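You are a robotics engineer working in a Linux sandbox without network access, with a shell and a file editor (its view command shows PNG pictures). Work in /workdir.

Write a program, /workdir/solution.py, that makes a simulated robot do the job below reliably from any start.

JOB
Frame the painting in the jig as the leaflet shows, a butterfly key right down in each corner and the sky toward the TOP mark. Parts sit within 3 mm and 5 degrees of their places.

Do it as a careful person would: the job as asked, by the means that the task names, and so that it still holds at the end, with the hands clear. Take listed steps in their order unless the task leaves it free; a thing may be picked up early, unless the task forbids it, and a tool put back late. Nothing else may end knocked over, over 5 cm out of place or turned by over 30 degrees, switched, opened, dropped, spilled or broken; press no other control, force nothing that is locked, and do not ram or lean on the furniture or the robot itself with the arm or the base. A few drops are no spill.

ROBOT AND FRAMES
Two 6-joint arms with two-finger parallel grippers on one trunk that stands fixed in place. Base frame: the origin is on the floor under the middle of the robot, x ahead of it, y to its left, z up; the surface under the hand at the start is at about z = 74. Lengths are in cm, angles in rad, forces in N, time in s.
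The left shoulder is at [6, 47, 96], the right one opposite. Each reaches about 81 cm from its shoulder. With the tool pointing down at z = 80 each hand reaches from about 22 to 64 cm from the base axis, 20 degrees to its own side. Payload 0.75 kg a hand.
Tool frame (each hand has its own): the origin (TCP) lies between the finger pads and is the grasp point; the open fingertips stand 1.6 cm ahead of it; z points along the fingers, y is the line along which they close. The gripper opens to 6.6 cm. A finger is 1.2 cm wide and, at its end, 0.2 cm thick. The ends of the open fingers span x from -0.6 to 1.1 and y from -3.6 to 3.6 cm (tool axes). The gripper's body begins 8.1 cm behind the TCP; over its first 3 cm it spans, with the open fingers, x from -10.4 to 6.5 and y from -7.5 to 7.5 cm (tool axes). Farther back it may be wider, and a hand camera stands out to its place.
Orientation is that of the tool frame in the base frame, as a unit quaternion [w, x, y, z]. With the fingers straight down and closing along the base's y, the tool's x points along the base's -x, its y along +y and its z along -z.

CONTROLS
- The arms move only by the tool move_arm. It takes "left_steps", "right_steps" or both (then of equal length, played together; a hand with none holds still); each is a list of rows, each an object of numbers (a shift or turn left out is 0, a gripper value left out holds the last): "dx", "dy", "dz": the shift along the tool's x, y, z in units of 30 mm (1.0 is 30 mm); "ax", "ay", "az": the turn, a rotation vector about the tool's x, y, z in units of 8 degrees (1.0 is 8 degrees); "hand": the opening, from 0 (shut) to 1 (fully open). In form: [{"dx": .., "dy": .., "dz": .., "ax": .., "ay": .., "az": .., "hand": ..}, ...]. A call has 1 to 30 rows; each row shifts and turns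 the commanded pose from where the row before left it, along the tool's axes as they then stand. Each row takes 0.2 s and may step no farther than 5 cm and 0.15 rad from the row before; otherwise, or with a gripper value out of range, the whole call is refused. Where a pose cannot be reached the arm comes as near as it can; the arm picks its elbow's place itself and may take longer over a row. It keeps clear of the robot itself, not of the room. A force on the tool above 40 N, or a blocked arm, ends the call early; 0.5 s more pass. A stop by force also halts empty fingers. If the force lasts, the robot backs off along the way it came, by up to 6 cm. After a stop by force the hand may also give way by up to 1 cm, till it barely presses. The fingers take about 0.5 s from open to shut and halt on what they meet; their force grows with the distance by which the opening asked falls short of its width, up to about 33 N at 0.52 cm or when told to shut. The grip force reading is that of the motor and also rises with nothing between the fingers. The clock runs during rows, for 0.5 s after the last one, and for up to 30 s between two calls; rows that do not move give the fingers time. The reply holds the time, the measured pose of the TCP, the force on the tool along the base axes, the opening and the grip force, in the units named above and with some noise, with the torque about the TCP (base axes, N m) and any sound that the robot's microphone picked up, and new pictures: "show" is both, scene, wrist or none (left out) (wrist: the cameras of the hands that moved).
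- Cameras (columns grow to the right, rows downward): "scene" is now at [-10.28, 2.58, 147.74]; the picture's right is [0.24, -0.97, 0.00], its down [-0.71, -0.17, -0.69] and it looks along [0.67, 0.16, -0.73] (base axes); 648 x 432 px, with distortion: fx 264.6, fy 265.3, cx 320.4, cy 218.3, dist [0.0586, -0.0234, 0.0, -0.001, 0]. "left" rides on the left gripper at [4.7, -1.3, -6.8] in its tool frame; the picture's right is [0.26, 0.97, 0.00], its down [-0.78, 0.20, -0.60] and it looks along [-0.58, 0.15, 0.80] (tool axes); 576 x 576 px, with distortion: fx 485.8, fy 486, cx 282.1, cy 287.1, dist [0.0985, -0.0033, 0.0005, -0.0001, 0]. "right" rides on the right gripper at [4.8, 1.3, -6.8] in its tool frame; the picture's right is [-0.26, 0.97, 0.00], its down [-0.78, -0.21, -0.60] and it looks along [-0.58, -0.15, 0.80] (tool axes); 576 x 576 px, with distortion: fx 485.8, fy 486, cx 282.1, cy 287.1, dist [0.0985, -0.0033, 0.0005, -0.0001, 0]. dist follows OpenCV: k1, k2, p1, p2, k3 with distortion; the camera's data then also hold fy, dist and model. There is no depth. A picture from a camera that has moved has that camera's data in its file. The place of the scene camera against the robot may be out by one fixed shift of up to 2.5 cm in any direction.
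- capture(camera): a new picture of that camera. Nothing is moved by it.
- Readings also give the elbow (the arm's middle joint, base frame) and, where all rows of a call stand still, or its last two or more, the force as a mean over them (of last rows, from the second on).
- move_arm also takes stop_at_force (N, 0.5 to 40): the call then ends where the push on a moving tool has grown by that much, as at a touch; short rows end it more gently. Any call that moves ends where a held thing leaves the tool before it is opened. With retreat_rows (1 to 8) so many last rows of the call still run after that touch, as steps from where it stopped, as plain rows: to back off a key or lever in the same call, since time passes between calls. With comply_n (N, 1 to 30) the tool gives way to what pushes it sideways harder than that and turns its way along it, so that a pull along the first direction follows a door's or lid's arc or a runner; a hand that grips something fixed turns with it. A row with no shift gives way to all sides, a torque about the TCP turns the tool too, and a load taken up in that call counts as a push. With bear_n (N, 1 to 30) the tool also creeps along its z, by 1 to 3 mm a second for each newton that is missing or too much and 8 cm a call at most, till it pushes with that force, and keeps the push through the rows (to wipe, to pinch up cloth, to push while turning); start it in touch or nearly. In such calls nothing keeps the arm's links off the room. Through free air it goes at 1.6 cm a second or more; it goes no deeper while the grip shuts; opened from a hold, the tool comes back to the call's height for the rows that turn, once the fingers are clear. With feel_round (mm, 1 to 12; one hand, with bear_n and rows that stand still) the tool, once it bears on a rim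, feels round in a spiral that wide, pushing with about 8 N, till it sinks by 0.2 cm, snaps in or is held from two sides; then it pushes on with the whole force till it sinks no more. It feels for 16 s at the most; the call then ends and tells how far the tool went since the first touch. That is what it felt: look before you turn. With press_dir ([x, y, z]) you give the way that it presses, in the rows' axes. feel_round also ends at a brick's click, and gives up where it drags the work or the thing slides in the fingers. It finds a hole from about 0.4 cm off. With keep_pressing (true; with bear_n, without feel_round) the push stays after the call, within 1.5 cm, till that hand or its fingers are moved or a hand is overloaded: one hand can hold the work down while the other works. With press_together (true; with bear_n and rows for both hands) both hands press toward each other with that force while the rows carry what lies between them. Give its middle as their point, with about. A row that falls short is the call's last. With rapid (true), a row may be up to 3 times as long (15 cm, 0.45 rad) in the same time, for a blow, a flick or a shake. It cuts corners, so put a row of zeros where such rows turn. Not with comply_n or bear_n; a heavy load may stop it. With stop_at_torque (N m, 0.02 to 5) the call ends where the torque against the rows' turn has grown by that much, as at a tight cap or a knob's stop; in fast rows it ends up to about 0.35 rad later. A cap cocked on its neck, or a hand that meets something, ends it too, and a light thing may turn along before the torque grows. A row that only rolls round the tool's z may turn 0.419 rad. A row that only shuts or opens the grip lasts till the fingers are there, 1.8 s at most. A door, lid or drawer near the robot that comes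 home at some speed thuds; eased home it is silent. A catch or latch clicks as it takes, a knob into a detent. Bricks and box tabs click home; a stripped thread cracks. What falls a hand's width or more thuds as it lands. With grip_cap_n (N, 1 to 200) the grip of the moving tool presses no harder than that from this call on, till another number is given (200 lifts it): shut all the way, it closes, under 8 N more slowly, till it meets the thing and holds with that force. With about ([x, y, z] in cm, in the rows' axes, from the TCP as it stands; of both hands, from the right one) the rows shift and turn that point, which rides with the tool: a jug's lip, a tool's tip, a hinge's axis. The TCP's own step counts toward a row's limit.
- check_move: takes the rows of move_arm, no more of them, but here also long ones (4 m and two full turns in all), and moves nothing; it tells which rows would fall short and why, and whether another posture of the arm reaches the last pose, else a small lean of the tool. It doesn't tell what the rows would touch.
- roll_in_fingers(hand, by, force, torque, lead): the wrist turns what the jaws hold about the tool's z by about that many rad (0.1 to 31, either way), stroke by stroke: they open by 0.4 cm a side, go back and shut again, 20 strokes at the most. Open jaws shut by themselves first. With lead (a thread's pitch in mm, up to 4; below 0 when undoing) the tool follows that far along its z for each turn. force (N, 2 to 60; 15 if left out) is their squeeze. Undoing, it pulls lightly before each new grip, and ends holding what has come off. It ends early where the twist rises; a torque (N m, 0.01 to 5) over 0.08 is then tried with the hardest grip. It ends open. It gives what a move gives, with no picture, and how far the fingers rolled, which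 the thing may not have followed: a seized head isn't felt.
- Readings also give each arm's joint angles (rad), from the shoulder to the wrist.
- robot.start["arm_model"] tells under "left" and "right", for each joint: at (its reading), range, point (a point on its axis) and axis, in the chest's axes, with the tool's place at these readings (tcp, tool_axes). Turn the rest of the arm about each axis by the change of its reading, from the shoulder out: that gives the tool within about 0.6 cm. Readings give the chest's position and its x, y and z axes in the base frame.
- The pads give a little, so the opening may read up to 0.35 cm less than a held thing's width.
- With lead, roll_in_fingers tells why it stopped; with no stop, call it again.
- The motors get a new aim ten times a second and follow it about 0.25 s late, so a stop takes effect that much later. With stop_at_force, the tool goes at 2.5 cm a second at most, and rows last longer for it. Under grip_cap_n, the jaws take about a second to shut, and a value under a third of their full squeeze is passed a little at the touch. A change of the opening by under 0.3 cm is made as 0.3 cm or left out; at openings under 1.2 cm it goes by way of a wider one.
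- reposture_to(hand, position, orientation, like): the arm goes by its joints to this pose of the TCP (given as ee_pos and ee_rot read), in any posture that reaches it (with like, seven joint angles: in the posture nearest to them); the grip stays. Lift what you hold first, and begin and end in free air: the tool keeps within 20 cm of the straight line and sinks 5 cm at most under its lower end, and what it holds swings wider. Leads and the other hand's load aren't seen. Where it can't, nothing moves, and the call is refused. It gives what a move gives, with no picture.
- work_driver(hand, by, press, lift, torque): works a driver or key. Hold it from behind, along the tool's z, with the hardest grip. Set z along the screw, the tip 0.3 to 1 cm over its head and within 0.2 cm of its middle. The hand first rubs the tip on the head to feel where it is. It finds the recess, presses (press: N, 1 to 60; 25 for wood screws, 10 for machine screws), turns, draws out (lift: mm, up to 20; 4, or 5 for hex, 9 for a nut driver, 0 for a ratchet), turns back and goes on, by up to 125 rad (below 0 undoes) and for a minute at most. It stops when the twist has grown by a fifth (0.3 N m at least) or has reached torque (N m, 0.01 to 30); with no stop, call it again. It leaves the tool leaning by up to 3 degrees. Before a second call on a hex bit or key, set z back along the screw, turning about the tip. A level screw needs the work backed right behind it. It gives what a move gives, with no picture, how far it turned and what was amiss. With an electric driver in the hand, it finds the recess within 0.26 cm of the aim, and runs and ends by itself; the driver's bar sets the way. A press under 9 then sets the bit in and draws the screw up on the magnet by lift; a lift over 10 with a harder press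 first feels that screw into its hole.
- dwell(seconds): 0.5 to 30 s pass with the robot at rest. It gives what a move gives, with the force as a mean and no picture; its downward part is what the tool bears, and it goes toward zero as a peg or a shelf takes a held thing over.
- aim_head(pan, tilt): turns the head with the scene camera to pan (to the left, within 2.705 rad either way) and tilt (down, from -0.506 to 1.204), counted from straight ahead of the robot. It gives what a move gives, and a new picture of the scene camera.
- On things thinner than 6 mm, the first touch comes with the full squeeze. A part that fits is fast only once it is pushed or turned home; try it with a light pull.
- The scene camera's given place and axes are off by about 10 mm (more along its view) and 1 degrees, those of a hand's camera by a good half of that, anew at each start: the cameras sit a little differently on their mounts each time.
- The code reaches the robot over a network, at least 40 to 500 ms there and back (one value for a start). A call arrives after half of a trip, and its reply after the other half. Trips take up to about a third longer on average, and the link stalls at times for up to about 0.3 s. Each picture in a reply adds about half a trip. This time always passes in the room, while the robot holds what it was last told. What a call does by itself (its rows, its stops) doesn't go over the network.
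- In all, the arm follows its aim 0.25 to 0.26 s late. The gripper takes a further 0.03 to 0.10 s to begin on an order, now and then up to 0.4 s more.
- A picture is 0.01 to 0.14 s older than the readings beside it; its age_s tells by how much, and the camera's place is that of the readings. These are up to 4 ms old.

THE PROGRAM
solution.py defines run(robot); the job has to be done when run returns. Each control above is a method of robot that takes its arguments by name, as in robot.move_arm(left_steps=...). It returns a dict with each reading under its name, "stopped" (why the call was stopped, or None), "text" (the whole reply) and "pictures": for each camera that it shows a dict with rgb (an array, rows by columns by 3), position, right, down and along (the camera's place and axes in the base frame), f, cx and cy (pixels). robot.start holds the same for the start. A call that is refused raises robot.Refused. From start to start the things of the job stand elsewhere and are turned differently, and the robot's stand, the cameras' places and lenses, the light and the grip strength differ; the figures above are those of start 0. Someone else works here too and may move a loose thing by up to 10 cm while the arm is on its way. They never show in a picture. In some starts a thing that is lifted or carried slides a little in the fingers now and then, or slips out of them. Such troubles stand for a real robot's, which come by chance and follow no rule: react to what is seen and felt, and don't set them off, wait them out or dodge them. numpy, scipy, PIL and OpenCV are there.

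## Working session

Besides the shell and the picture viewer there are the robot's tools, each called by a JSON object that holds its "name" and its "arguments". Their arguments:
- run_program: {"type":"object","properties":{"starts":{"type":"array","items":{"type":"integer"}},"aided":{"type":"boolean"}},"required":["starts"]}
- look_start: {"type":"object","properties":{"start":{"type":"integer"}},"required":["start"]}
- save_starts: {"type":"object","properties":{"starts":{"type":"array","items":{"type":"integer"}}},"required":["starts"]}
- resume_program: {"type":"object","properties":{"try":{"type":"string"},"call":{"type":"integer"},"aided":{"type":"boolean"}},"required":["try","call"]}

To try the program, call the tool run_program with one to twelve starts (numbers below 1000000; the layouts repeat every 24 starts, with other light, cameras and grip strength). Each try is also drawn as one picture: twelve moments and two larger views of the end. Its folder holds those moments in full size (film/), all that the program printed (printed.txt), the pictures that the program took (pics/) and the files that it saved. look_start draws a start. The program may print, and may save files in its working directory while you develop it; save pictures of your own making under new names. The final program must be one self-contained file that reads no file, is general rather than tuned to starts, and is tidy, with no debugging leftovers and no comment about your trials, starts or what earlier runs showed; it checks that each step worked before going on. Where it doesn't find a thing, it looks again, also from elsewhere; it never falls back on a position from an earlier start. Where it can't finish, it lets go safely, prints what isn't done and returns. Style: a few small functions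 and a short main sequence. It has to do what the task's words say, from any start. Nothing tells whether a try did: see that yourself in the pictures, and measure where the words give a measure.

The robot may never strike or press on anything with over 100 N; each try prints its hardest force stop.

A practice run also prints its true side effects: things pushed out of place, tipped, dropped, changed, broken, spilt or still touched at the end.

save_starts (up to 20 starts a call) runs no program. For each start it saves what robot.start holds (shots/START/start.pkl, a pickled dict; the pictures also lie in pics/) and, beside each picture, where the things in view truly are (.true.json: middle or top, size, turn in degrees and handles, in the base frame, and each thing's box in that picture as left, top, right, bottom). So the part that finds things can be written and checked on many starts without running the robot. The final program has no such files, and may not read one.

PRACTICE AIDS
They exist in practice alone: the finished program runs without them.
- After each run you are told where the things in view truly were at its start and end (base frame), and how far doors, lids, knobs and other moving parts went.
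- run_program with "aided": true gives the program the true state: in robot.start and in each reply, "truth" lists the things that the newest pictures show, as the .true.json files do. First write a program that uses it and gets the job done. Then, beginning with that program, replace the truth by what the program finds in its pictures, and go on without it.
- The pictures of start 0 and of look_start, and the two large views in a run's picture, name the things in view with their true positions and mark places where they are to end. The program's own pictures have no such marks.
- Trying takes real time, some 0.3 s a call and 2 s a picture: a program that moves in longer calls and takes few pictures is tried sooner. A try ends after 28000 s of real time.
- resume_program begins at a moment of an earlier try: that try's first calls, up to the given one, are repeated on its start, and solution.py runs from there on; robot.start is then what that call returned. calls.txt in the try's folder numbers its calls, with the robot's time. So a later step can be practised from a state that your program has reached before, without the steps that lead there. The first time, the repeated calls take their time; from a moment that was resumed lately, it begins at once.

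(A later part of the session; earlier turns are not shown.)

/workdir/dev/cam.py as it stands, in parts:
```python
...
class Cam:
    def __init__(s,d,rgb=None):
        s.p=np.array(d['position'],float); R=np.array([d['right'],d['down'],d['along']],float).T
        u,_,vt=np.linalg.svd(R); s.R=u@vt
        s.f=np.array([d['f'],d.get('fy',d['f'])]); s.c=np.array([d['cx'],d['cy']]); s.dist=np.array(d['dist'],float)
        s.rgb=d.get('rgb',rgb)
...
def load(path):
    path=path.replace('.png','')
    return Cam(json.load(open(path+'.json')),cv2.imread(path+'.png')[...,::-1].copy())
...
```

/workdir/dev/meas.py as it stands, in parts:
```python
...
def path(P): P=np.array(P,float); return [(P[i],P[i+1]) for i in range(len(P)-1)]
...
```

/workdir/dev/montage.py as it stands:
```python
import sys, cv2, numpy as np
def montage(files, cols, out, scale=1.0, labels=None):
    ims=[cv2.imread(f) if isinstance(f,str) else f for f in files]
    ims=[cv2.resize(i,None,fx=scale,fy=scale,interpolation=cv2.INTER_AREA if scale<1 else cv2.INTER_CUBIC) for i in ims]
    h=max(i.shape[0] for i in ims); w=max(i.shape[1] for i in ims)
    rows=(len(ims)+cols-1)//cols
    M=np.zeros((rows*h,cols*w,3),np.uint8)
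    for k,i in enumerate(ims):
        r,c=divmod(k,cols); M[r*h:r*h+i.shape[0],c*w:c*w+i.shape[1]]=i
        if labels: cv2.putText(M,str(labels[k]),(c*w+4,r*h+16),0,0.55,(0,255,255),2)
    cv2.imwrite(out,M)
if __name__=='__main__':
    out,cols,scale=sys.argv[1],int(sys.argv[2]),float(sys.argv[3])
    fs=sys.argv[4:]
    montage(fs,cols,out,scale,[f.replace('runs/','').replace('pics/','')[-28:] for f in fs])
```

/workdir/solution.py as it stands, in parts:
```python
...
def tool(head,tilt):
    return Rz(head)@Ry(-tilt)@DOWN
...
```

View /workdir/dev/m.png

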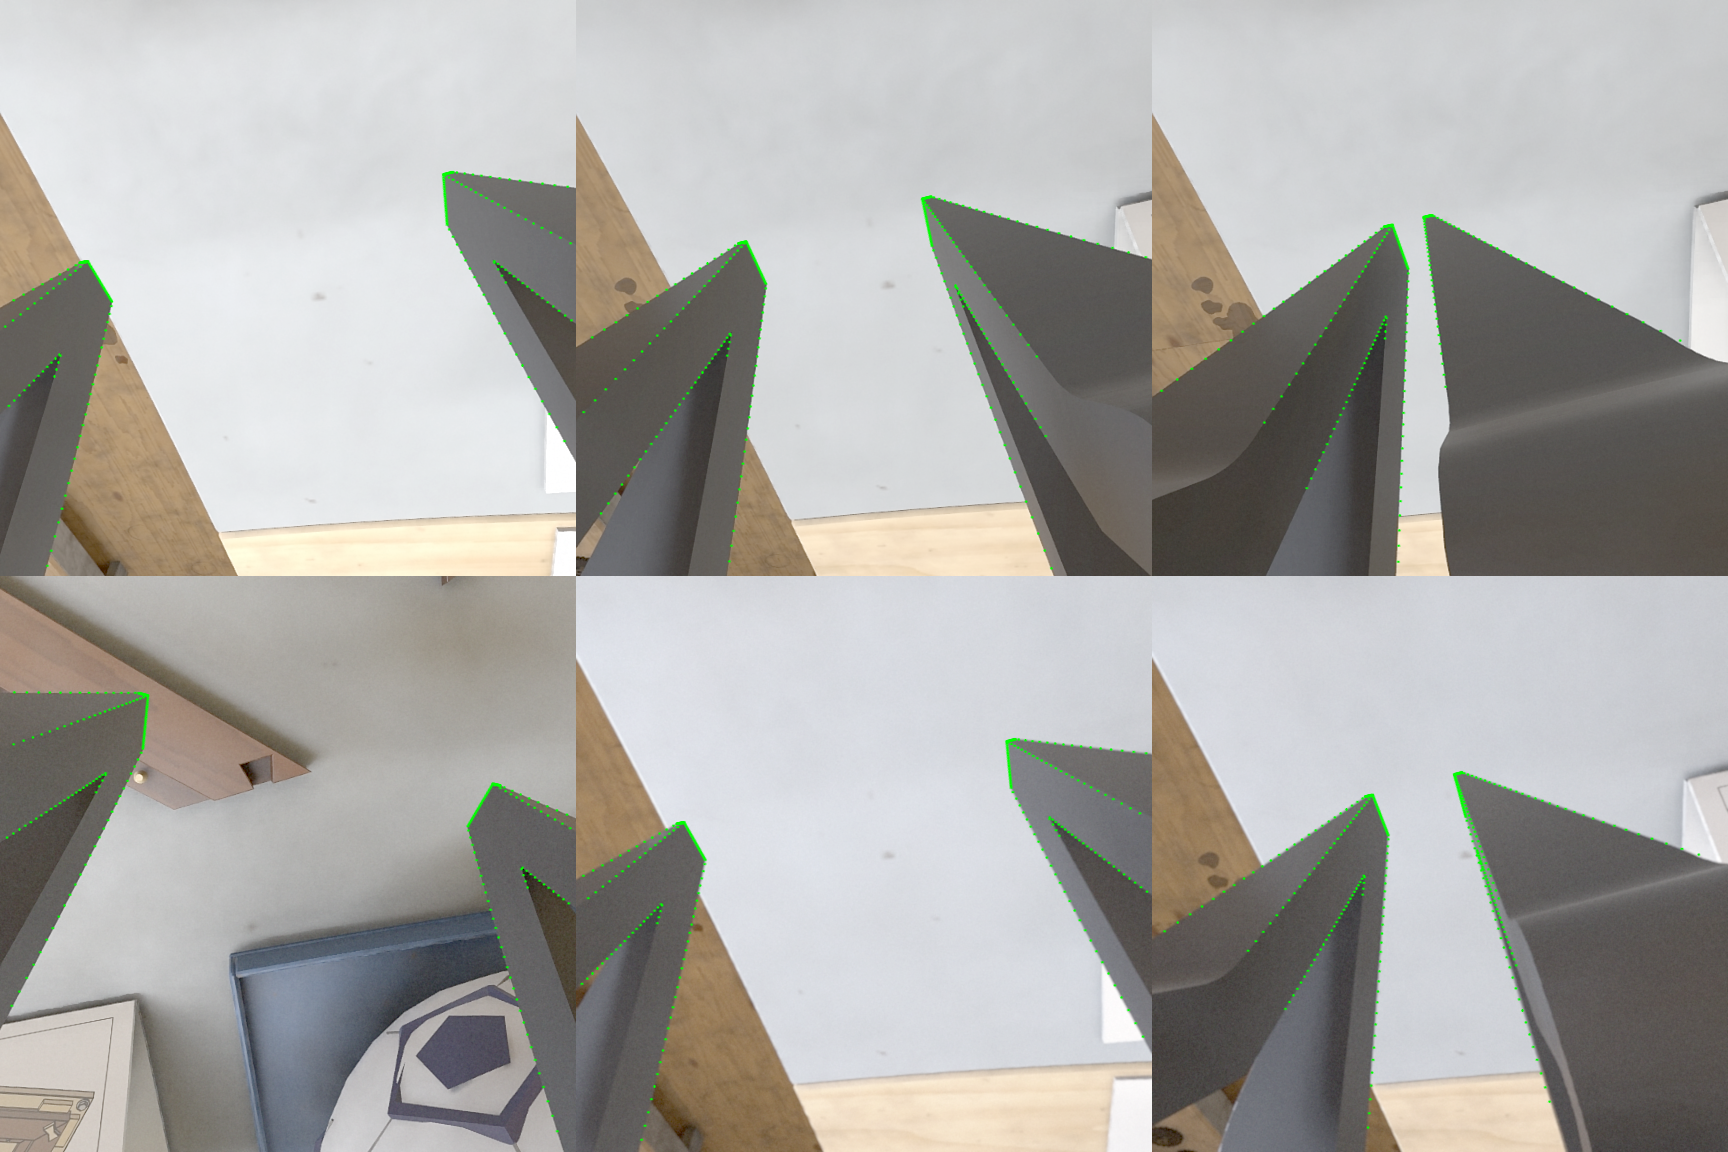

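```bash
mkdir -p /workdir/src; cd /workdir/src; cat > a_geometry.py <<'E'
"""Frame a two-panel painting in a jig: four mitred rails, four butterfly keys, two panels.

Lengths are in cm and angles in rad. A pose is a 4 x 4 matrix in the base frame.
"""
import itertools
from collections import namedtuple

import cv2
import numpy as np
from numpy.linalg import inv, norm
from scipy.spatial import ConvexHull
from scipy.spatial.transform import Rotation

DEG = np.pi / 180
TABLE = 74.0
RANDOM = np.random.default_rng(1)


# ---------------------------------------------------------------- poses

def shift(x=0.0, y=0.0, z=0.0):
    pose = np.eye(4)
    pose[:3, 3] = x, y, z
    return pose


def turn(axis, angle):
    """Pose (or stack of poses) turned about axis 0, 1 or 2."""
    angle = np.asarray(angle, float)
    pose = np.broadcast_to(np.eye(4), angle.shape + (4, 4)).copy()
    i, j = (axis + 1) % 3, (axis + 2) % 3
    pose[..., i, i] = pose[..., j, j] = np.cos(angle)
    pose[..., j, i], pose[..., i, j] = np.sin(angle), -np.sin(angle)
    return pose


def planar(x, y, z, yaw):
    return shift(x, y, z) @ turn(2, yaw)


def yaw_of(pose):
    return np.arctan2(pose[1, 0], pose[0, 0])


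def wrap(angle, period=2 * np.pi):
    return (angle + period / 2) % period - period / 2


def carry(pose, points):
    """Points taken from a pose's frame into its parent's."""
    return np.asarray(points, float) @ pose[:3, :3].T + pose[:3, 3]


def screw(twist, centre=np.zeros(3)):
    """The motion that shifts `centre` by twist[:3] and turns about it by twist[3:]."""
    pose = np.eye(4)
    pose[:3, :3] = Rotation.from_rotvec(twist[3:]).as_matrix()
    pose[:3, 3] = twist[:3] + centre - pose[:3, :3] @ centre
    return pose


def between(start, end):
    """Shift and rotation vector, in the base axes, from one pose to another."""
    rotation = Rotation.from_matrix(end[:3, :3] @ start[:3, :3].T)
    return np.r_[end[:3, 3] - start[:3, 3], rotation.as_rotvec()]


def wobble(pose, shifts, turns):
    """Twists about the base origin: typical shifts along, and turns about, a pose's axes."""
    axes = pose[:3, :3].T
    moves = np.c_[axes * np.reshape(shifts, (-1, 1)), np.zeros((3, 3))]
    spins = axes * np.reshape(turns, (-1, 1))
    modes = np.r_[moves, np.c_[np.cross(pose[:3, 3], spins), spins]]
    return modes[norm(modes, axis=1) > 0]


E
cat > b_shapes.py <<'E'
# ---------------------------------------------------------------- shapes

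class Shape:
    """Visible edges, sampled every millimetre, and the convex solids that hide them."""

    def __init__(self, edges, solids):
        points, tangents = [], []
        for a, b in edges:
            n = max(2, int(norm(b - a) / 0.1))
            points.append(a + np.outer((np.arange(n) + 0.5) / n, b - a))
            tangents.append(np.tile((b - a) / norm(b - a), (n, 1)))
        self.points, self.tangents = np.concatenate(points), np.concatenate(tangents)
        self.solids = solids
        self.planes = [np.unique(ConvexHull(s).equations.round(5), axis=0) for s in solids]
        self.radius = norm(np.concatenate(solids), axis=1).max()

    def hides(self, eye, points):
        """Which points lie behind the shape as seen from the eye (all in the shape's frame)."""
        hidden = np.zeros(len(points), bool)
        for planes in self.planes:
            a = planes[:, :3] @ eye + planes[:, 3] + 0.02
            b = points @ planes[:, :3].T + planes[:, 3] + 0.02
            t = a / np.where(a == b, 1e-9, a - b)
            enter = np.where(a > 0, np.where(b <= 0, t, 1), 0).max(1)
            leave = np.where((a <= 0) & (b > 0), t, 1).min(1)
            hidden |= enter < leave
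        return hidden

    def gap(self, points):
        """Rough signed distance of points from the shape."""
        return np.min([(points @ p[:, :3].T + p[:, 3]).max(-1) for p in self.planes], axis=0)


Body = namedtuple("Body", "shape pose")


def level(outline, z):
    return np.array([(x, y, z) for x, y in outline], float)


def prism(outline, low, high):
    return np.r_[level(outline, low), level(outline, high)]


def ring(corners):
    return list(zip(corners, np.roll(corners, -1, axis=0)))


def oblong(x0, x1, y0, y1):
    return [(x0, y0), (x1, y0), (x1, y1), (x0, y1)]


def box_edges(outline, low, high):
    foot, top = level(outline, low), level(outline, high)
    return ring(foot) + ring(top) + list(zip(foot, top))


HALF = 9.05
RAIL_TOP, RAIL_FACE, LEDGE_TOP, RAIL_WIDTH = 1.8, 3.0, 0.8, 4.3
SOCKET_FLOOR, SOCKET_FROM_TIP = 0.6, 2.1
KEY_HEIGHT, PANEL_HEIGHT, PLATE, BLOCK_TOP = 1.6, 2.0, 1.2, 0.8


def rail_shape():
    """Origin under the middle of the outer face; x along the rail, y toward its ledge."""
    tip = np.array([HALF, 0.0])
    along, into = np.array([-1, 1]) / np.sqrt(2), np.array([-1, -1]) / np.sqrt(2)
    socket = [tip + along * (SOCKET_FROM_TIP + s) + into * d
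              for s, d in ((-0.41, 0), (-0.70, 1.135), (0.70, 1.135), (0.41, 0))]
    end = [tip, *socket, np.array([HALF - RAIL_FACE, RAIL_FACE])]
    knee = np.array([HALF - RAIL_WIDTH, RAIL_WIDTH])
    flip = np.array([-1, 1])
    foot = [tip, knee, knee * flip, tip * flip]
    ledge = level([end[-1], knee, knee * flip, end[-1] * flip], LEDGE_TOP)
    edges = ring(level(end + [p * flip for p in end[::-1]], RAIL_TOP - 0.015))
    edges += ring(level(foot, 0)) + ring(ledge)[:3]
    solids = [prism(foot, 0, SOCKET_FLOOR),
              prism([end[-1], knee, knee * flip, end[-1] * flip], 0, LEDGE_TOP),
              prism([socket[2], socket[3], end[-1], end[-1] * flip, socket[3] * flip,
                     socket[2] * flip], 0, RAIL_TOP),
              prism([(socket[1][0], 0), socket[1], socket[2], socket[2] * flip,
                     socket[1] * flip, (-socket[1][0], 0)], 0, RAIL_TOP),
              prism(oblong(-6, 6, 0, RAIL_FACE), 0, RAIL_TOP)]
    for side in (1, flip):
        edges += [prism([tip * side], 0, RAIL_TOP), prism([knee * side], 0, LEDGE_TOP)]
        solids.append(prism(np.array([tip, socket[0], socket[1], (socket[1][0], 0)]) * side,
                            0, RAIL_TOP))
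        pin = np.array([3.0, 3.65]) * side
        around = np.array([(np.cos(a), np.sin(a)) for a in np.arange(8) * np.pi / 4])
        edges += ring(level(pin + 0.16 * around, 1.38))
        solids.append(np.r_[prism(pin + 0.3 * around, 0.7, 1.2), level(pin + 0.15 * around, 1.38)])
    return Shape(edges, solids)


def key_shape():
    """Origin under the waist; x from end to end. The foot is chamfered."""
    def bow(inset, z):
        half, waist = 1.085 - inset, 0.36 - 1.03 * inset
        wing = waist + 0.266 * half
        return level([(half, wing), (0, waist), (-half, wing),
                      (-half, -wing), (0, -waist), (half, -wing)], z)
    sole, low, top = bow(0.16, 0), bow(0, 0.31), bow(0, KEY_HEIGHT - 0.01)
    edges = ring(sole) + ring(low) + ring(top)
    edges += [pair for i in (0, 2, 3, 5) for pair in ((sole[i], low[i]), (low[i], top[i]))]
    return Shape(edges, [np.r_[sole[i], low[i], top[i]] for i in ([0, 1, 4, 5], [1, 2, 3, 4])])


def panel_shape():
    """Origin under the middle; x toward the sky."""
    outline = oblong(-5.95, 5.95, -2.925, 2.925)
    return Shape(box_edges(outline, 0, PANEL_HEIGHT), [prism(outline, 0, PANEL_HEIGHT)])


def jig_shape():
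    """Origin on the plate in the middle of the frame; x toward the TOP mark."""
    plate = oblong(-11.1, 12.9, -11.1, 11.1)
    edges = ring(level(plate, 0)) + ring(level(plate, -PLATE))
    edges += ring(level(oblong(11.0, 12.4, -2.19, 2.19), 0))
    solids = [prism(plate, -PLATE, 0)]
    section = [(9.12, 0), (9.12, 0.5), (9.34, BLOCK_TOP), (10.54, BLOCK_TOP), (10.54, 0)]
    for quarter, side in itertools.product(range(4), (1, -1)):
        a, b = (carry(turn(2, quarter * np.pi / 2), [(x, side * y, z) for x, z in section])
                for y in (4.58, 8.58))
        edges += ring(a) + ring(b) + list(zip(a, b))
        solids.append(np.r_[a, b])
    return Shape(edges, solids)


TIP = np.array([0.25, 0.0, 1.6])


def finger_shape():
    """The finger on the tool's +y side when shut, in the tool frame."""
    near, far, back = (0.75, 0, 1.6), (-0.25, 0, 1.6), (0.75, 0.152, 1.6)
    near_root, far_root, back_root = (1.646, 0.527, -3.5), (-2.134, 0.492, -3.5), (1.69, 2.404, -3.5)
    edges = np.array([(near, far), (near, back), (near, near_root), (far, far_root),
                      (back, back_root), ((0.093, 0.178, -0.15), (0.689, 0.527, -3.5))])
    blade = [near, far, back, (-0.25, 0.152, 1.6), near_root, far_root, back_root, (-2.134, 2.4, -3.5)]
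    root = [near_root, far_root, back_root, (-2.134, 2.4, -3.5), (3.4, 0.55, -4.9), (3.4, 2.9, -4.9),
            (3.4, 0.55, -5.8), (3.4, 2.9, -5.8), (-2.4, 0.55, -5.8), (-2.4, 2.9, -5.8)]
    return Shape(edges, [np.array(blade), np.array(root)])


RAIL, KEY, PANEL, JIG, FINGER = rail_shape(), key_shape(), panel_shape(), jig_shape(), finger_shape()


def fingers(tool, gap):
    return [Body(FINGER, tool @ np.diag([1, side, 1, 1]) @ shift(y=gap / 2)) for side in (1, -1)]


E
cat > c_vision.py <<'E'
# ---------------------------------------------------------------- matching shapes to pictures

Fit = namedtuple("Fit", "motion score count weight")
BINS = 8


class Picture:
    """A picture with its camera's pose (x right, y down, z ahead) and lens."""

    def __init__(self, data):
        self.rgb = np.asarray(data["rgb"])
        self.pose = shift(*data["position"])
        self.pose[:3, :3] = Rotation.from_matrix(
            np.array([data["right"], data["down"], data["along"]]).T).as_matrix()
        self.focal = np.array([data["f"], data.get("fy", data["f"])])
        self.middle = np.array([data["cx"], data["cy"]])
        self.dist = np.array(data.get("dist", np.zeros(5)), float)
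        self.size = np.array(self.rgb.shape[1::-1])
        self.tone = cv2.GaussianBlur(16 * np.sqrt(self.rgb.astype(np.float32)), (0, 0), 0.8)
        self.clear = np.ones(self.rgb.shape[:2], bool)
        self.maps = {}

    def project(self, points):
        local = (np.asarray(points, float) - self.pose[:3, 3]) @ self.pose[:3, :3]
        x, y = np.moveaxis(local[..., :2] / np.maximum(local[..., 2:], 0.2), -1, 0)
        k1, k2, p1, p2, k3 = self.dist
        r = np.minimum(x * x + y * y, 2.5)
        gain = 1 + r * (k1 + r * (k2 + r * k3))
        bent = [x * gain + 2 * p1 * x * y + p2 * (r + 2 * x * x),
                y * gain + 2 * p2 * x * y + p1 * (r + 2 * y * y)]
        return np.stack(bent, -1) * self.focal + self.middle

    def on_plane(self, pixels, z):
        """Where the rays of these pixels meet the level plane at height z."""
        flat = (np.reshape(pixels, (-1, 1, 2)) - self.middle) / self.focal
        rays = np.c_[cv2.undistortPoints(flat, np.eye(3), self.dist)[:, 0], np.ones(len(flat))]
        rays = rays @ self.pose[:3, :3].T
        return self.pose[:3, 3] + rays * (z - self.pose[2, 3]) / np.minimum(rays[:, 2:], -1e-3)

    def shows(self, pixels, border=4):
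        inside = ((pixels >= border) & (pixels < self.size - border)).all(-1)
        u, v = np.moveaxis(np.clip(pixels, 0, self.size - 1).round().astype(int), -1, 0)
        return inside & self.clear[v, u]

    def silhouette(self, bodies, grow=0):
        mask = np.zeros(self.clear.shape, np.uint8)
        for body in bodies:
            for solid in body.shape.solids:
                pixels = np.clip(self.project(carry(body.pose, solid)), -4000, 4000)
                cv2.fillConvexPoly(mask, cv2.convexHull(pixels.round().astype(np.int32)), 1)
        return cv2.dilate(mask, np.ones((2 * grow + 1,) * 2, np.uint8)) > 0

    def edge_map(self, scale):
        """Edge strength (0 to 1) for each direction of the normal, in cells of `scale` pixels."""
        if scale not in self.maps and scale == 1:
            gx, gy = (cv2.Sobel(self.tone, cv2.CV_32F, *d, scale=0.25) for d in ((1, 0), (0, 1)))
            xx, xy, yy = (cv2.GaussianBlur((a * b).sum(2), (0, 0), 0.8)
                          for a, b in ((gx, gx), (gx, gy), (gy, gy)))
            double = np.arange(BINS, dtype=np.float32)[:, None, None] * (2 * np.pi / BINS)
            ridge = np.hypot(xx - yy, 2 * xy) + 1e-6
            facing = np.maximum((np.cos(double) * (xx - yy) + np.sin(double) * 2 * xy) / ridge, 0)
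            self.maps[1] = facing ** 2 * (self.clear * ridge / (ridge + 250)).astype(np.float32)
        elif scale not in self.maps:
            self.maps[scale] = np.array([
                cv2.GaussianBlur(cv2.dilate(layer, np.ones((scale, scale), np.uint8))
                                 [scale // 2::scale, scale // 2::scale], (0, 0), 0.7)
                for layer in self.edge_map(1)])
        return self.maps[scale]


class Outline:
    """The edge points of some bodies that one picture can show, evenly spread over it."""

    def __init__(self, picture, bodies, screens, motion):
        self.picture = picture
        bodies = [Body(b.shape, motion @ b.pose) for b in bodies]
        points = np.concatenate([carry(b.pose, b.shape.points) for b in bodies])
        tangents = np.concatenate([b.shape.tangents @ b.pose[:3, :3].T for b in bodies])
        pixels = picture.project(points)
        run = picture.project(points + 0.01 * tangents) - pixels
        length = norm(run, axis=1) + 1e-9
        keep = (np.diff(np.cumsum(length * 10) // 4, prepend=0) > 0) & picture.shows(pixels)
        for body in bodies + list(screens):
            back = inv(body.pose)
            keep[keep] = ~body.shape.hides(carry(back, picture.pose[:3, 3]), carry(back, points[keep]))
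        self.points = carry(inv(motion), points[keep])
        self.normals = (run / length[:, None])[keep] @ np.array([[0, -1], [1, 0]])

    def linearise(self, motion, modes):
        """Pixels after the motion, and how each mode (a twist) moves them."""
        points = carry(motion, self.points)
        pixels = self.picture.project(points)
        moved = points[:, None] + 1e-3 * (modes[:, :3] + np.cross(modes[:, 3:], points[:, None]))
        return pixels, (self.picture.project(moved) - pixels[:, None]) * 1e3

    def edges(self, pixels, window):
        """Offset along each normal to the best edge within the window, and its strength."""
        steps = np.arange(-window - 1, window + 1.01, 0.5)
        side = self.normals @ np.array([[0, 1], [-1, 0]])
        grid = pixels[:, None] + steps[:, None] * self.normals[:, None]
        profile = sum(cv2.remap(self.picture.tone, (grid + k * side[:, None]).astype(np.float32), None,
                                cv2.INTER_LINEAR) for k in (-2, -1, 0, 1, 2)) / 5
        slope = norm(profile[:, 2:] - profile[:, :-2], axis=2)
        before, here, after = slope[:, :-2], slope[:, 1:-1], slope[:, 2:]
        steps = steps[2:-2]
        peak = (here >= before) & (here >= after) & self.picture.shows(grid[:, 2:-2], 1)
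        strength = peak * here ** 2 / (here ** 2 + 25)
        best = np.arange(len(pixels)), (strength * here ** 0.3 * np.exp(-(steps / window) ** 2)).argmax(1)
        bend = np.minimum(before[best] - 2 * here[best] + after[best], -1e-6)
        return steps[best[1]] + np.clip(0.25 * (before[best] - after[best]) / bend, -0.3, 0.3), strength[best]


def coarse_guesses(outlines, modes):
    """The few most promising mixes of the modes, by a random search from coarse to fine."""
    parts = []
    for outline in outlines:
        few = slice(None, None, 1 + len(outline.points) * len(outlines) // 260)
        pixels, moves = outline.linearise(np.eye(4), modes)
        normals = outline.normals[few]
        bins = np.round(np.arctan2(normals[:, 1], normals[:, 0]) * BINS / np.pi).astype(int) % BINS
        parts.append((outline.picture, pixels[few], moves[few], normals, bins))
    across = np.concatenate([np.einsum("nkd,nd->nk", p[2], p[3]) for p in parts])
    reach = np.sqrt((across ** 2).sum(1).mean())
    if reach < 1.2:
        return [np.zeros(len(modes))]

    def merit(mixes, scale):
        total = 0
        for picture, pixels, moves, _, bins in parts:
            layers = picture.edge_map(scale)
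            cells = ((pixels + np.tensordot(mixes, moves, (1, 1)) + 0.5) / scale).astype(int)
            u, v = np.moveaxis(np.clip(cells, 0, np.array(layers.shape[:0:-1]) - 1), -1, 0)
            total = total + (layers[bins, v, u] * ((u == cells[..., 0]) & (v == cells[..., 1]))).sum(1)
        return total / len(across) - 0.004 * (mixes ** 2).sum(1)

    scales = [s for s in (8, 4, 2) if s < reach / 1.5] + [1]
    mixes = RANDOM.normal(size=(int(np.clip(250 * reach, 500, 5000)), len(modes))) * 1.2
    mixes[0] = 0
    mixes = mixes[np.argsort(-merit(mixes, scales[0]))[:32]]
    for scale in np.repeat(scales, 3):
        stride = np.linalg.cholesky(inv(4 * np.eye(len(modes)) + across.T @ across / len(across)
                                        / (0.6 * scale) ** 2))
        tries = mixes[:, None] + RANDOM.normal(size=(len(mixes), 24, len(modes))) @ stride.T
        tries[:, 0] = mixes
        merits = merit(tries.reshape(-1, len(modes)), scale).reshape(len(mixes), -1)
        mixes = tries[np.arange(len(mixes)), merits.argmax(1)]
        mixes = mixes[np.argsort(-merits.max(1))[:max(8, int(len(mixes) * 0.88))]]
    distinct = [mixes[0]]
    for mix in mixes:
        if min(np.std(across @ (mix - other)) for other in distinct) > 1.5:
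            distinct.append(mix)
    return distinct[:3]


def polish(outlines, modes, mix, windows):
    """Robust least squares on the distances to the nearest edges."""
    for window in windows:
        motion = screw_of(mix, modes, outlines)
        slopes, offsets, strengths = [], [], []
        for outline in outlines:
            pixels, moves = outline.linearise(motion, np.eye(6))
            offset, strength = outline.edges(pixels, window)
            slopes.append(np.einsum("nkd,nd->nk", moves, outline.normals))
            offsets.append(offset)
            strengths.append(strength)
        slopes, offsets, strengths = map(np.concatenate, (slopes, offsets, strengths))
        across, step = slopes @ modes.T, np.zeros(len(mix))
        for _ in range(4):
            miss = offsets - across @ step
            weights = strengths / (1 + (miss / (0.3 * window)) ** 2) ** 2
            step = np.linalg.solve(across.T @ (across * weights[:, None]) + np.eye(len(mix)),
                                   across.T @ (weights * offsets) - mix)
        mix = mix + step
    score = np.mean(strengths * np.exp(-(miss / 1.0) ** 2))
    return mix, score, slopes.T @ (slopes * weights[:, None])


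def screw_of(mix, modes, outlines):
    twist = mix @ modes
    centre = np.concatenate([o.points for o in outlines]).mean(0)
    return screw(np.r_[twist[:3] + np.cross(twist[3:], centre), twist[3:]], centre)


def align(jobs, modes):
    """The rigid motion that lays bodies onto their edges in pictures.

    jobs: (picture, bodies to match, bodies that may hide them) for each picture.
    modes: twists of one standard deviation each, along which the motion is sought.
    """
    def outlines_after(motion):
        found = [Outline(*job, motion) for job in jobs]
        return [o for o in found if len(o.points) >= 8]

    outlines = outlines_after(np.eye(4))
    best, best_merit = Fit(np.eye(4), 0.0, 0, np.zeros((6, 6))), -np.inf
    for mix in coarse_guesses(outlines, modes) if outlines else ():
        seen = outlines_after(screw_of(mix, modes, outlines))
        if seen:
            mix, score, weight = polish(seen, modes, mix, (3, 3, 2, 2, 1.5))
            if score - 0.003 * mix @ mix > best_merit:
                best_merit = score - 0.003 * mix @ mix
                best = Fit(screw_of(mix, modes, seen), score, sum(len(o.points) for o in seen), weight)
    return best


E
cat > d_kinematics.py <<'E'
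# ---------------------------------------------------------------- kinematics

UPPER_ARM, UPPER_ARM_OFFSET, FOREARM, HAND = 30.0, 5.955, 30.0, 19.98
LOWEST = np.array([-3.03, -1.8, 0.22, -3.03, 0.12, -3.03])
HIGHEST = np.array([3.03, 1.215, 3.08, 3.03, 2.18, 3.03])


def links(sign, q):
    """Poses of the six joints and of the tool; sign is 1 for the left arm, -1 for the right."""
    steps = [shift(6, 47 * sign, 96) @ turn(2, -sign * q[0]), turn(1, q[1]),
             shift(UPPER_ARM_OFFSET, 0, UPPER_ARM) @ turn(1, q[2]),
             shift(z=FOREARM) @ turn(2, -sign * q[3]), turn(1, q[4]),
             turn(2, -sign * q[5]), shift(z=HAND)]
    return list(itertools.accumulate(steps, np.matmul))


def forward(sign, q):
    return links(sign, q)[-1]


def jacobian(sign, q):
    """Shift and turn of the tool, in the base axes, for each joint's turn."""
    *joints, tool = links(sign, q)
    axes = np.array([j[:3, 1] if i in (1, 2, 4) else -sign * j[:3, 2] for i, j in enumerate(joints)])
    levers = tool[:3, 3] - np.array([j[:3, 3] for j in joints])
    return np.c_[np.cross(axes, levers), axes].T


def inverse(sign, tool):
    """Joint angles for a tool pose or a stack of them; not finite where it is out of reach."""
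    wrist = tool[..., :3, 3] - HAND * tool[..., :3, 2] - [6, 47 * sign, 96]
    x, y, z = np.moveaxis(wrist, -1, 0)
    upper, offset = np.hypot(UPPER_ARM, UPPER_ARM_OFFSET), np.arctan2(UPPER_ARM_OFFSET, UPPER_ARM)
    cosine = ((wrist ** 2).sum(-1) - upper ** 2 - FOREARM ** 2) / (2 * upper * FOREARM)
    bend = np.arccos(np.where(np.abs(cosine) <= 1, cosine, np.nan))
    lean = np.arctan2(np.hypot(x, y), z) - np.arctan2(FOREARM * np.sin(bend), upper + FOREARM * cosine)
    heading = np.arctan2(y, x)
    rest = turn(1, -lean - bend) @ turn(2, -heading) @ tool
    return np.stack([-sign * heading, lean - offset, bend + offset,
                     -sign * np.arctan2(rest[..., 1, 2], rest[..., 0, 2]),
                     np.arccos(np.clip(rest[..., 2, 2], -1, 1)),
                     -sign * np.arctan2(rest[..., 2, 1], -rest[..., 2, 0])], -1)


def within_limits(q, margin=0.0):
    return ((q >= LOWEST + margin) & (q <= HIGHEST - margin)).all(-1)


def pointing(heading, tilt):
    """Tool turned so that its camera looks toward `heading`, the fingers tilted that way."""
    return turn(2, heading) @ turn(1, np.pi - np.asarray(tilt))


E
cd ../dev; cat > lib.py <<'E'
import glob,os,sys
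_src=os.path.join(os.path.dirname(os.path.abspath(__file__)),'..','src')
for _f in sorted(glob.glob(_src+'/[a-y]_*.py')): exec(compile(open(_f).read(),_f,'exec'))
import pickle,time,json
from montage import montage
np.set_printoptions(precision=2,suppress=True,linewidth=190)
def read_pose(r,side):
    q=r[side+'_ee_rot']; M=shift(*r[side+'_ee_pos']); M[:3,:3]=Rotation.from_quat([*q[1:],q[0]]).as_matrix(); return M
def overlay(pic,bodies,motion=np.eye(4),screens=(),g=.7,s=1,im=None,col=(0,255,0)):
    if im is None:
        im=(255*(pic.rgb[...,::-1]/255.)**g).astype(np.uint8); im[~pic.clear]//=2
        if s!=1: im=cv2.resize(im,None,fx=s,fy=s,interpolation=cv2.INTER_CUBIC)
    o=Outline(pic,bodies,screens,motion)
    for u in pic.project(carry(motion,o.points)): cv2.circle(im,tuple(int(t) for t in ((u+.5)*s-.5)*16),9,col,-1,cv2.LINE_AA,4)
    return im
def tw(t): return np.r_[t[:3],t[3:]/DEG]
E
cat > t_mount.py <<'E'
from lib import *
ims=[];X={'left':[],'right':[]}
for s in range(24):
    r=pickle.load(open(f'../shots/{s}/start.pkl','rb'))
    for side in X:
        p=Picture(r['pictures'][side]); p.pose=inv(read_pose(r,side))@p.pose
        t=time.time(); F=fingers(np.eye(4),r[side+'_finger_gap'])
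        f=align([(p,F,[])],wobble(p.pose,.45,.5*DEG)); d=between(p.pose,inv(f.motion)@p.pose); X[side].append(tw(d))
        print(s,side,round(f.score,2),f.count,tw(d),round(time.time()-t,2))
        ims.append((f.score,overlay(p,F,f.motion,g=.5)))
for side in X: print(side,np.median(X[side],0),np.std(X[side],0))
ims.sort(key=lambda a:a[0]); montage([i[1] for i in ims[:8]],4,'m.png',.75)
E
python3 t_mount.py
```

```text
0 left 0.31 184 [-0.94  0.44  0.61 -0.51  0.24  0.13] 0.1
0 right 0.28 209 [-1.03 -0.44  0.34  0.38  0.33  0.17] 0.08
1 left 0.45 182 [-0.77 -0.09  1.22  0.13  0.5   0.67] 0.07
1 right 0.71 241 [-0.19  0.44  0.46 -1.06  1.17  0.29] 0.08
2 left 0.83 205 [-0.35  0.6   0.37 -0.91  1.04 -0.33] 0.08
2 right 0.82 282 [-0.41  0.22 -0.63 -0.22  1.2   0.42] 0.08
3 left 0.86 255 [-0.2   0.68 -0.53 -0.51  0.79  0.32] 0.08
3 right 0.73 218 [-0.59 -0.26  0.36  0.01  0.74  0.24] 0.07
4 left 0.88 317 [ 0.18 -0.11 -1.28  0.08  0.82 -0.41] 0.08
4 right 0.55 226 [-0.63  0.34  0.6  -0.15  0.76 -0.82] 0.08
5 left 0.83 243 [-0.21  0.36  0.02  0.06  0.7  -0.21] 0.08
5 right 0.48 301 [ 0.06  0.61 -0.46 -0.37  0.63  0.1 ] 0.08
6 left 0.23 227 [-1.21  0.12 -0.02  0.18 -0.1  -0.29] 0.07
6 right 0.85 243 [-0.59 -0.11 -0.02  0.32  0.97  0.15] 0.08
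7 left 0.88 215 [-0.39  0.48  0.37 -0.29  0.76  0.13] 0.08
7 right 0.36 223 [-0.4  -0.56  0.26  0.09  0.18  0.07] 0.09
8 left 0.45 318 [ 0.7  -0.25 -1.19 -0.13  0.34 -0.05] 0.11
8 right 0.55 249 [-0.65  0.53  0.21 -0.    0.86 -0.6 ] 0.08
9 left 0.08 178 [-1.02  0.34  0.75  0.11 -0.12 -0.23] 0.08
9 right 0.79 235 [-0.11 -0.02  0.38  0.23  0.7   0.51] 0.07
10 left 0.11 318 [ 0.95 -0.29 -0.75 -0.13  0.13  0.07] 0.09
10 right 0.8 247 [0.17 0.14 0.39 0.1  0.46 0.23] 0.07
11 left 0.48 302 [ 0.62 -0.27 -0.28 -0.01  0.74 -0.24] 0.07
11 right 0.09 172 [-1.2   0.12  0.97 -0.12 -0.13 -0.05] 0.07
12 left 0.83 262 [-0.87 -0.52 -0.14 -0.51  0.82 -0.22] 0.07
12 right 0.75 236 [-0.09  0.27  0.56 -0.43  1.14  0.27] 0.07
13 left 0.82 293 [ 0.26 -0.35 -0.35 -0.05  0.76  0.04] 0.07
13 right 0.5 166 [-0.71  0.05  1.38 -0.25  0.51 -0.35] 0.06
14 left 0.4 237 [-0.61  0.06  0.18 -0.3   0.84 -0.4 ] 0.07
14 right 0.77 271 [-0.13  0.7   0.03 -0.02  0.35 -0.27] 0.07
15 left 0.85 260 [0.76 0.52 0.06 0.51 0.94 0.13] 0.07
15 right 0.76 258 [ 0.14 -0.05  0.08  0.3   1.58  0.05] 0.07
16 left 0.87 266 [ 0.02 -0.1  -0.09  0.21  1.16  0.03] 0.07
16 right 0.63 216 [-0.91  0.41  0.64 -0.65  0.45 -0.81] 0.07
17 left 0.83 265 [-0.04  0.   -0.07  0.21  0.61 -0.59] 0.07
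17 right 0.75 225 [-0.52 -0.04  0.33 -0.1   0.93 -0.34] 0.07
18 left 0.84 194 [-0.32  0.18  0.95  0.22  0.86 -0.04] 0.07
18 right 0.79 233 [-0.51  0.38  0.48 -0.59  0.42 -0.24] 0.07
19 left 0.78 267 [-0.92 -0.59 -0.37  0.96  0.71  0.23] 0.07
19 right 0.74 270 [ 0.37 -0.03  0.02 -0.22  0.72  0.32] 0.07
20 left 0.84 206 [-0.43  0.37  0.43 -0.08  0.74 -0.06] 0.07
20 right 0.72 259 [-0.19 -0.21 -0.21 -0.06  1.09 -0.28] 0.08
21 left 0.79 274 [-0.15 -0.11 -0.28 -0.24  0.75  0.12] 0.08
21 right 0.48 211 [-0.9   0.09  0.62  0.04  0.41 -0.53] 0.07
22 left 0.82 264 [-0.32 -0.59  0.12 -0.58  0.48 -0.12] 0.07
22 right 0.8 231 [-0.23  0.22  0.52  0.3   1.07  0.16] 0.07
23 left 0.87 256 [ 0.07  0.39 -0.04 -0.    0.99 -0.48] 0.08
23 right 0.22 211 [-1.19 -0.39  0.22 -0.26 -0.22  0.39] 0.07
left [-0.26  0.03 -0.03 -0.03  0.74 -0.05] [0.58 0.38 0.58 0.38 0.33 0.28]
right [-0.46  0.1   0.35 -0.08  0.71  0.09] [0.42 0.32 0.41 0.33 0.42 0.38]
```

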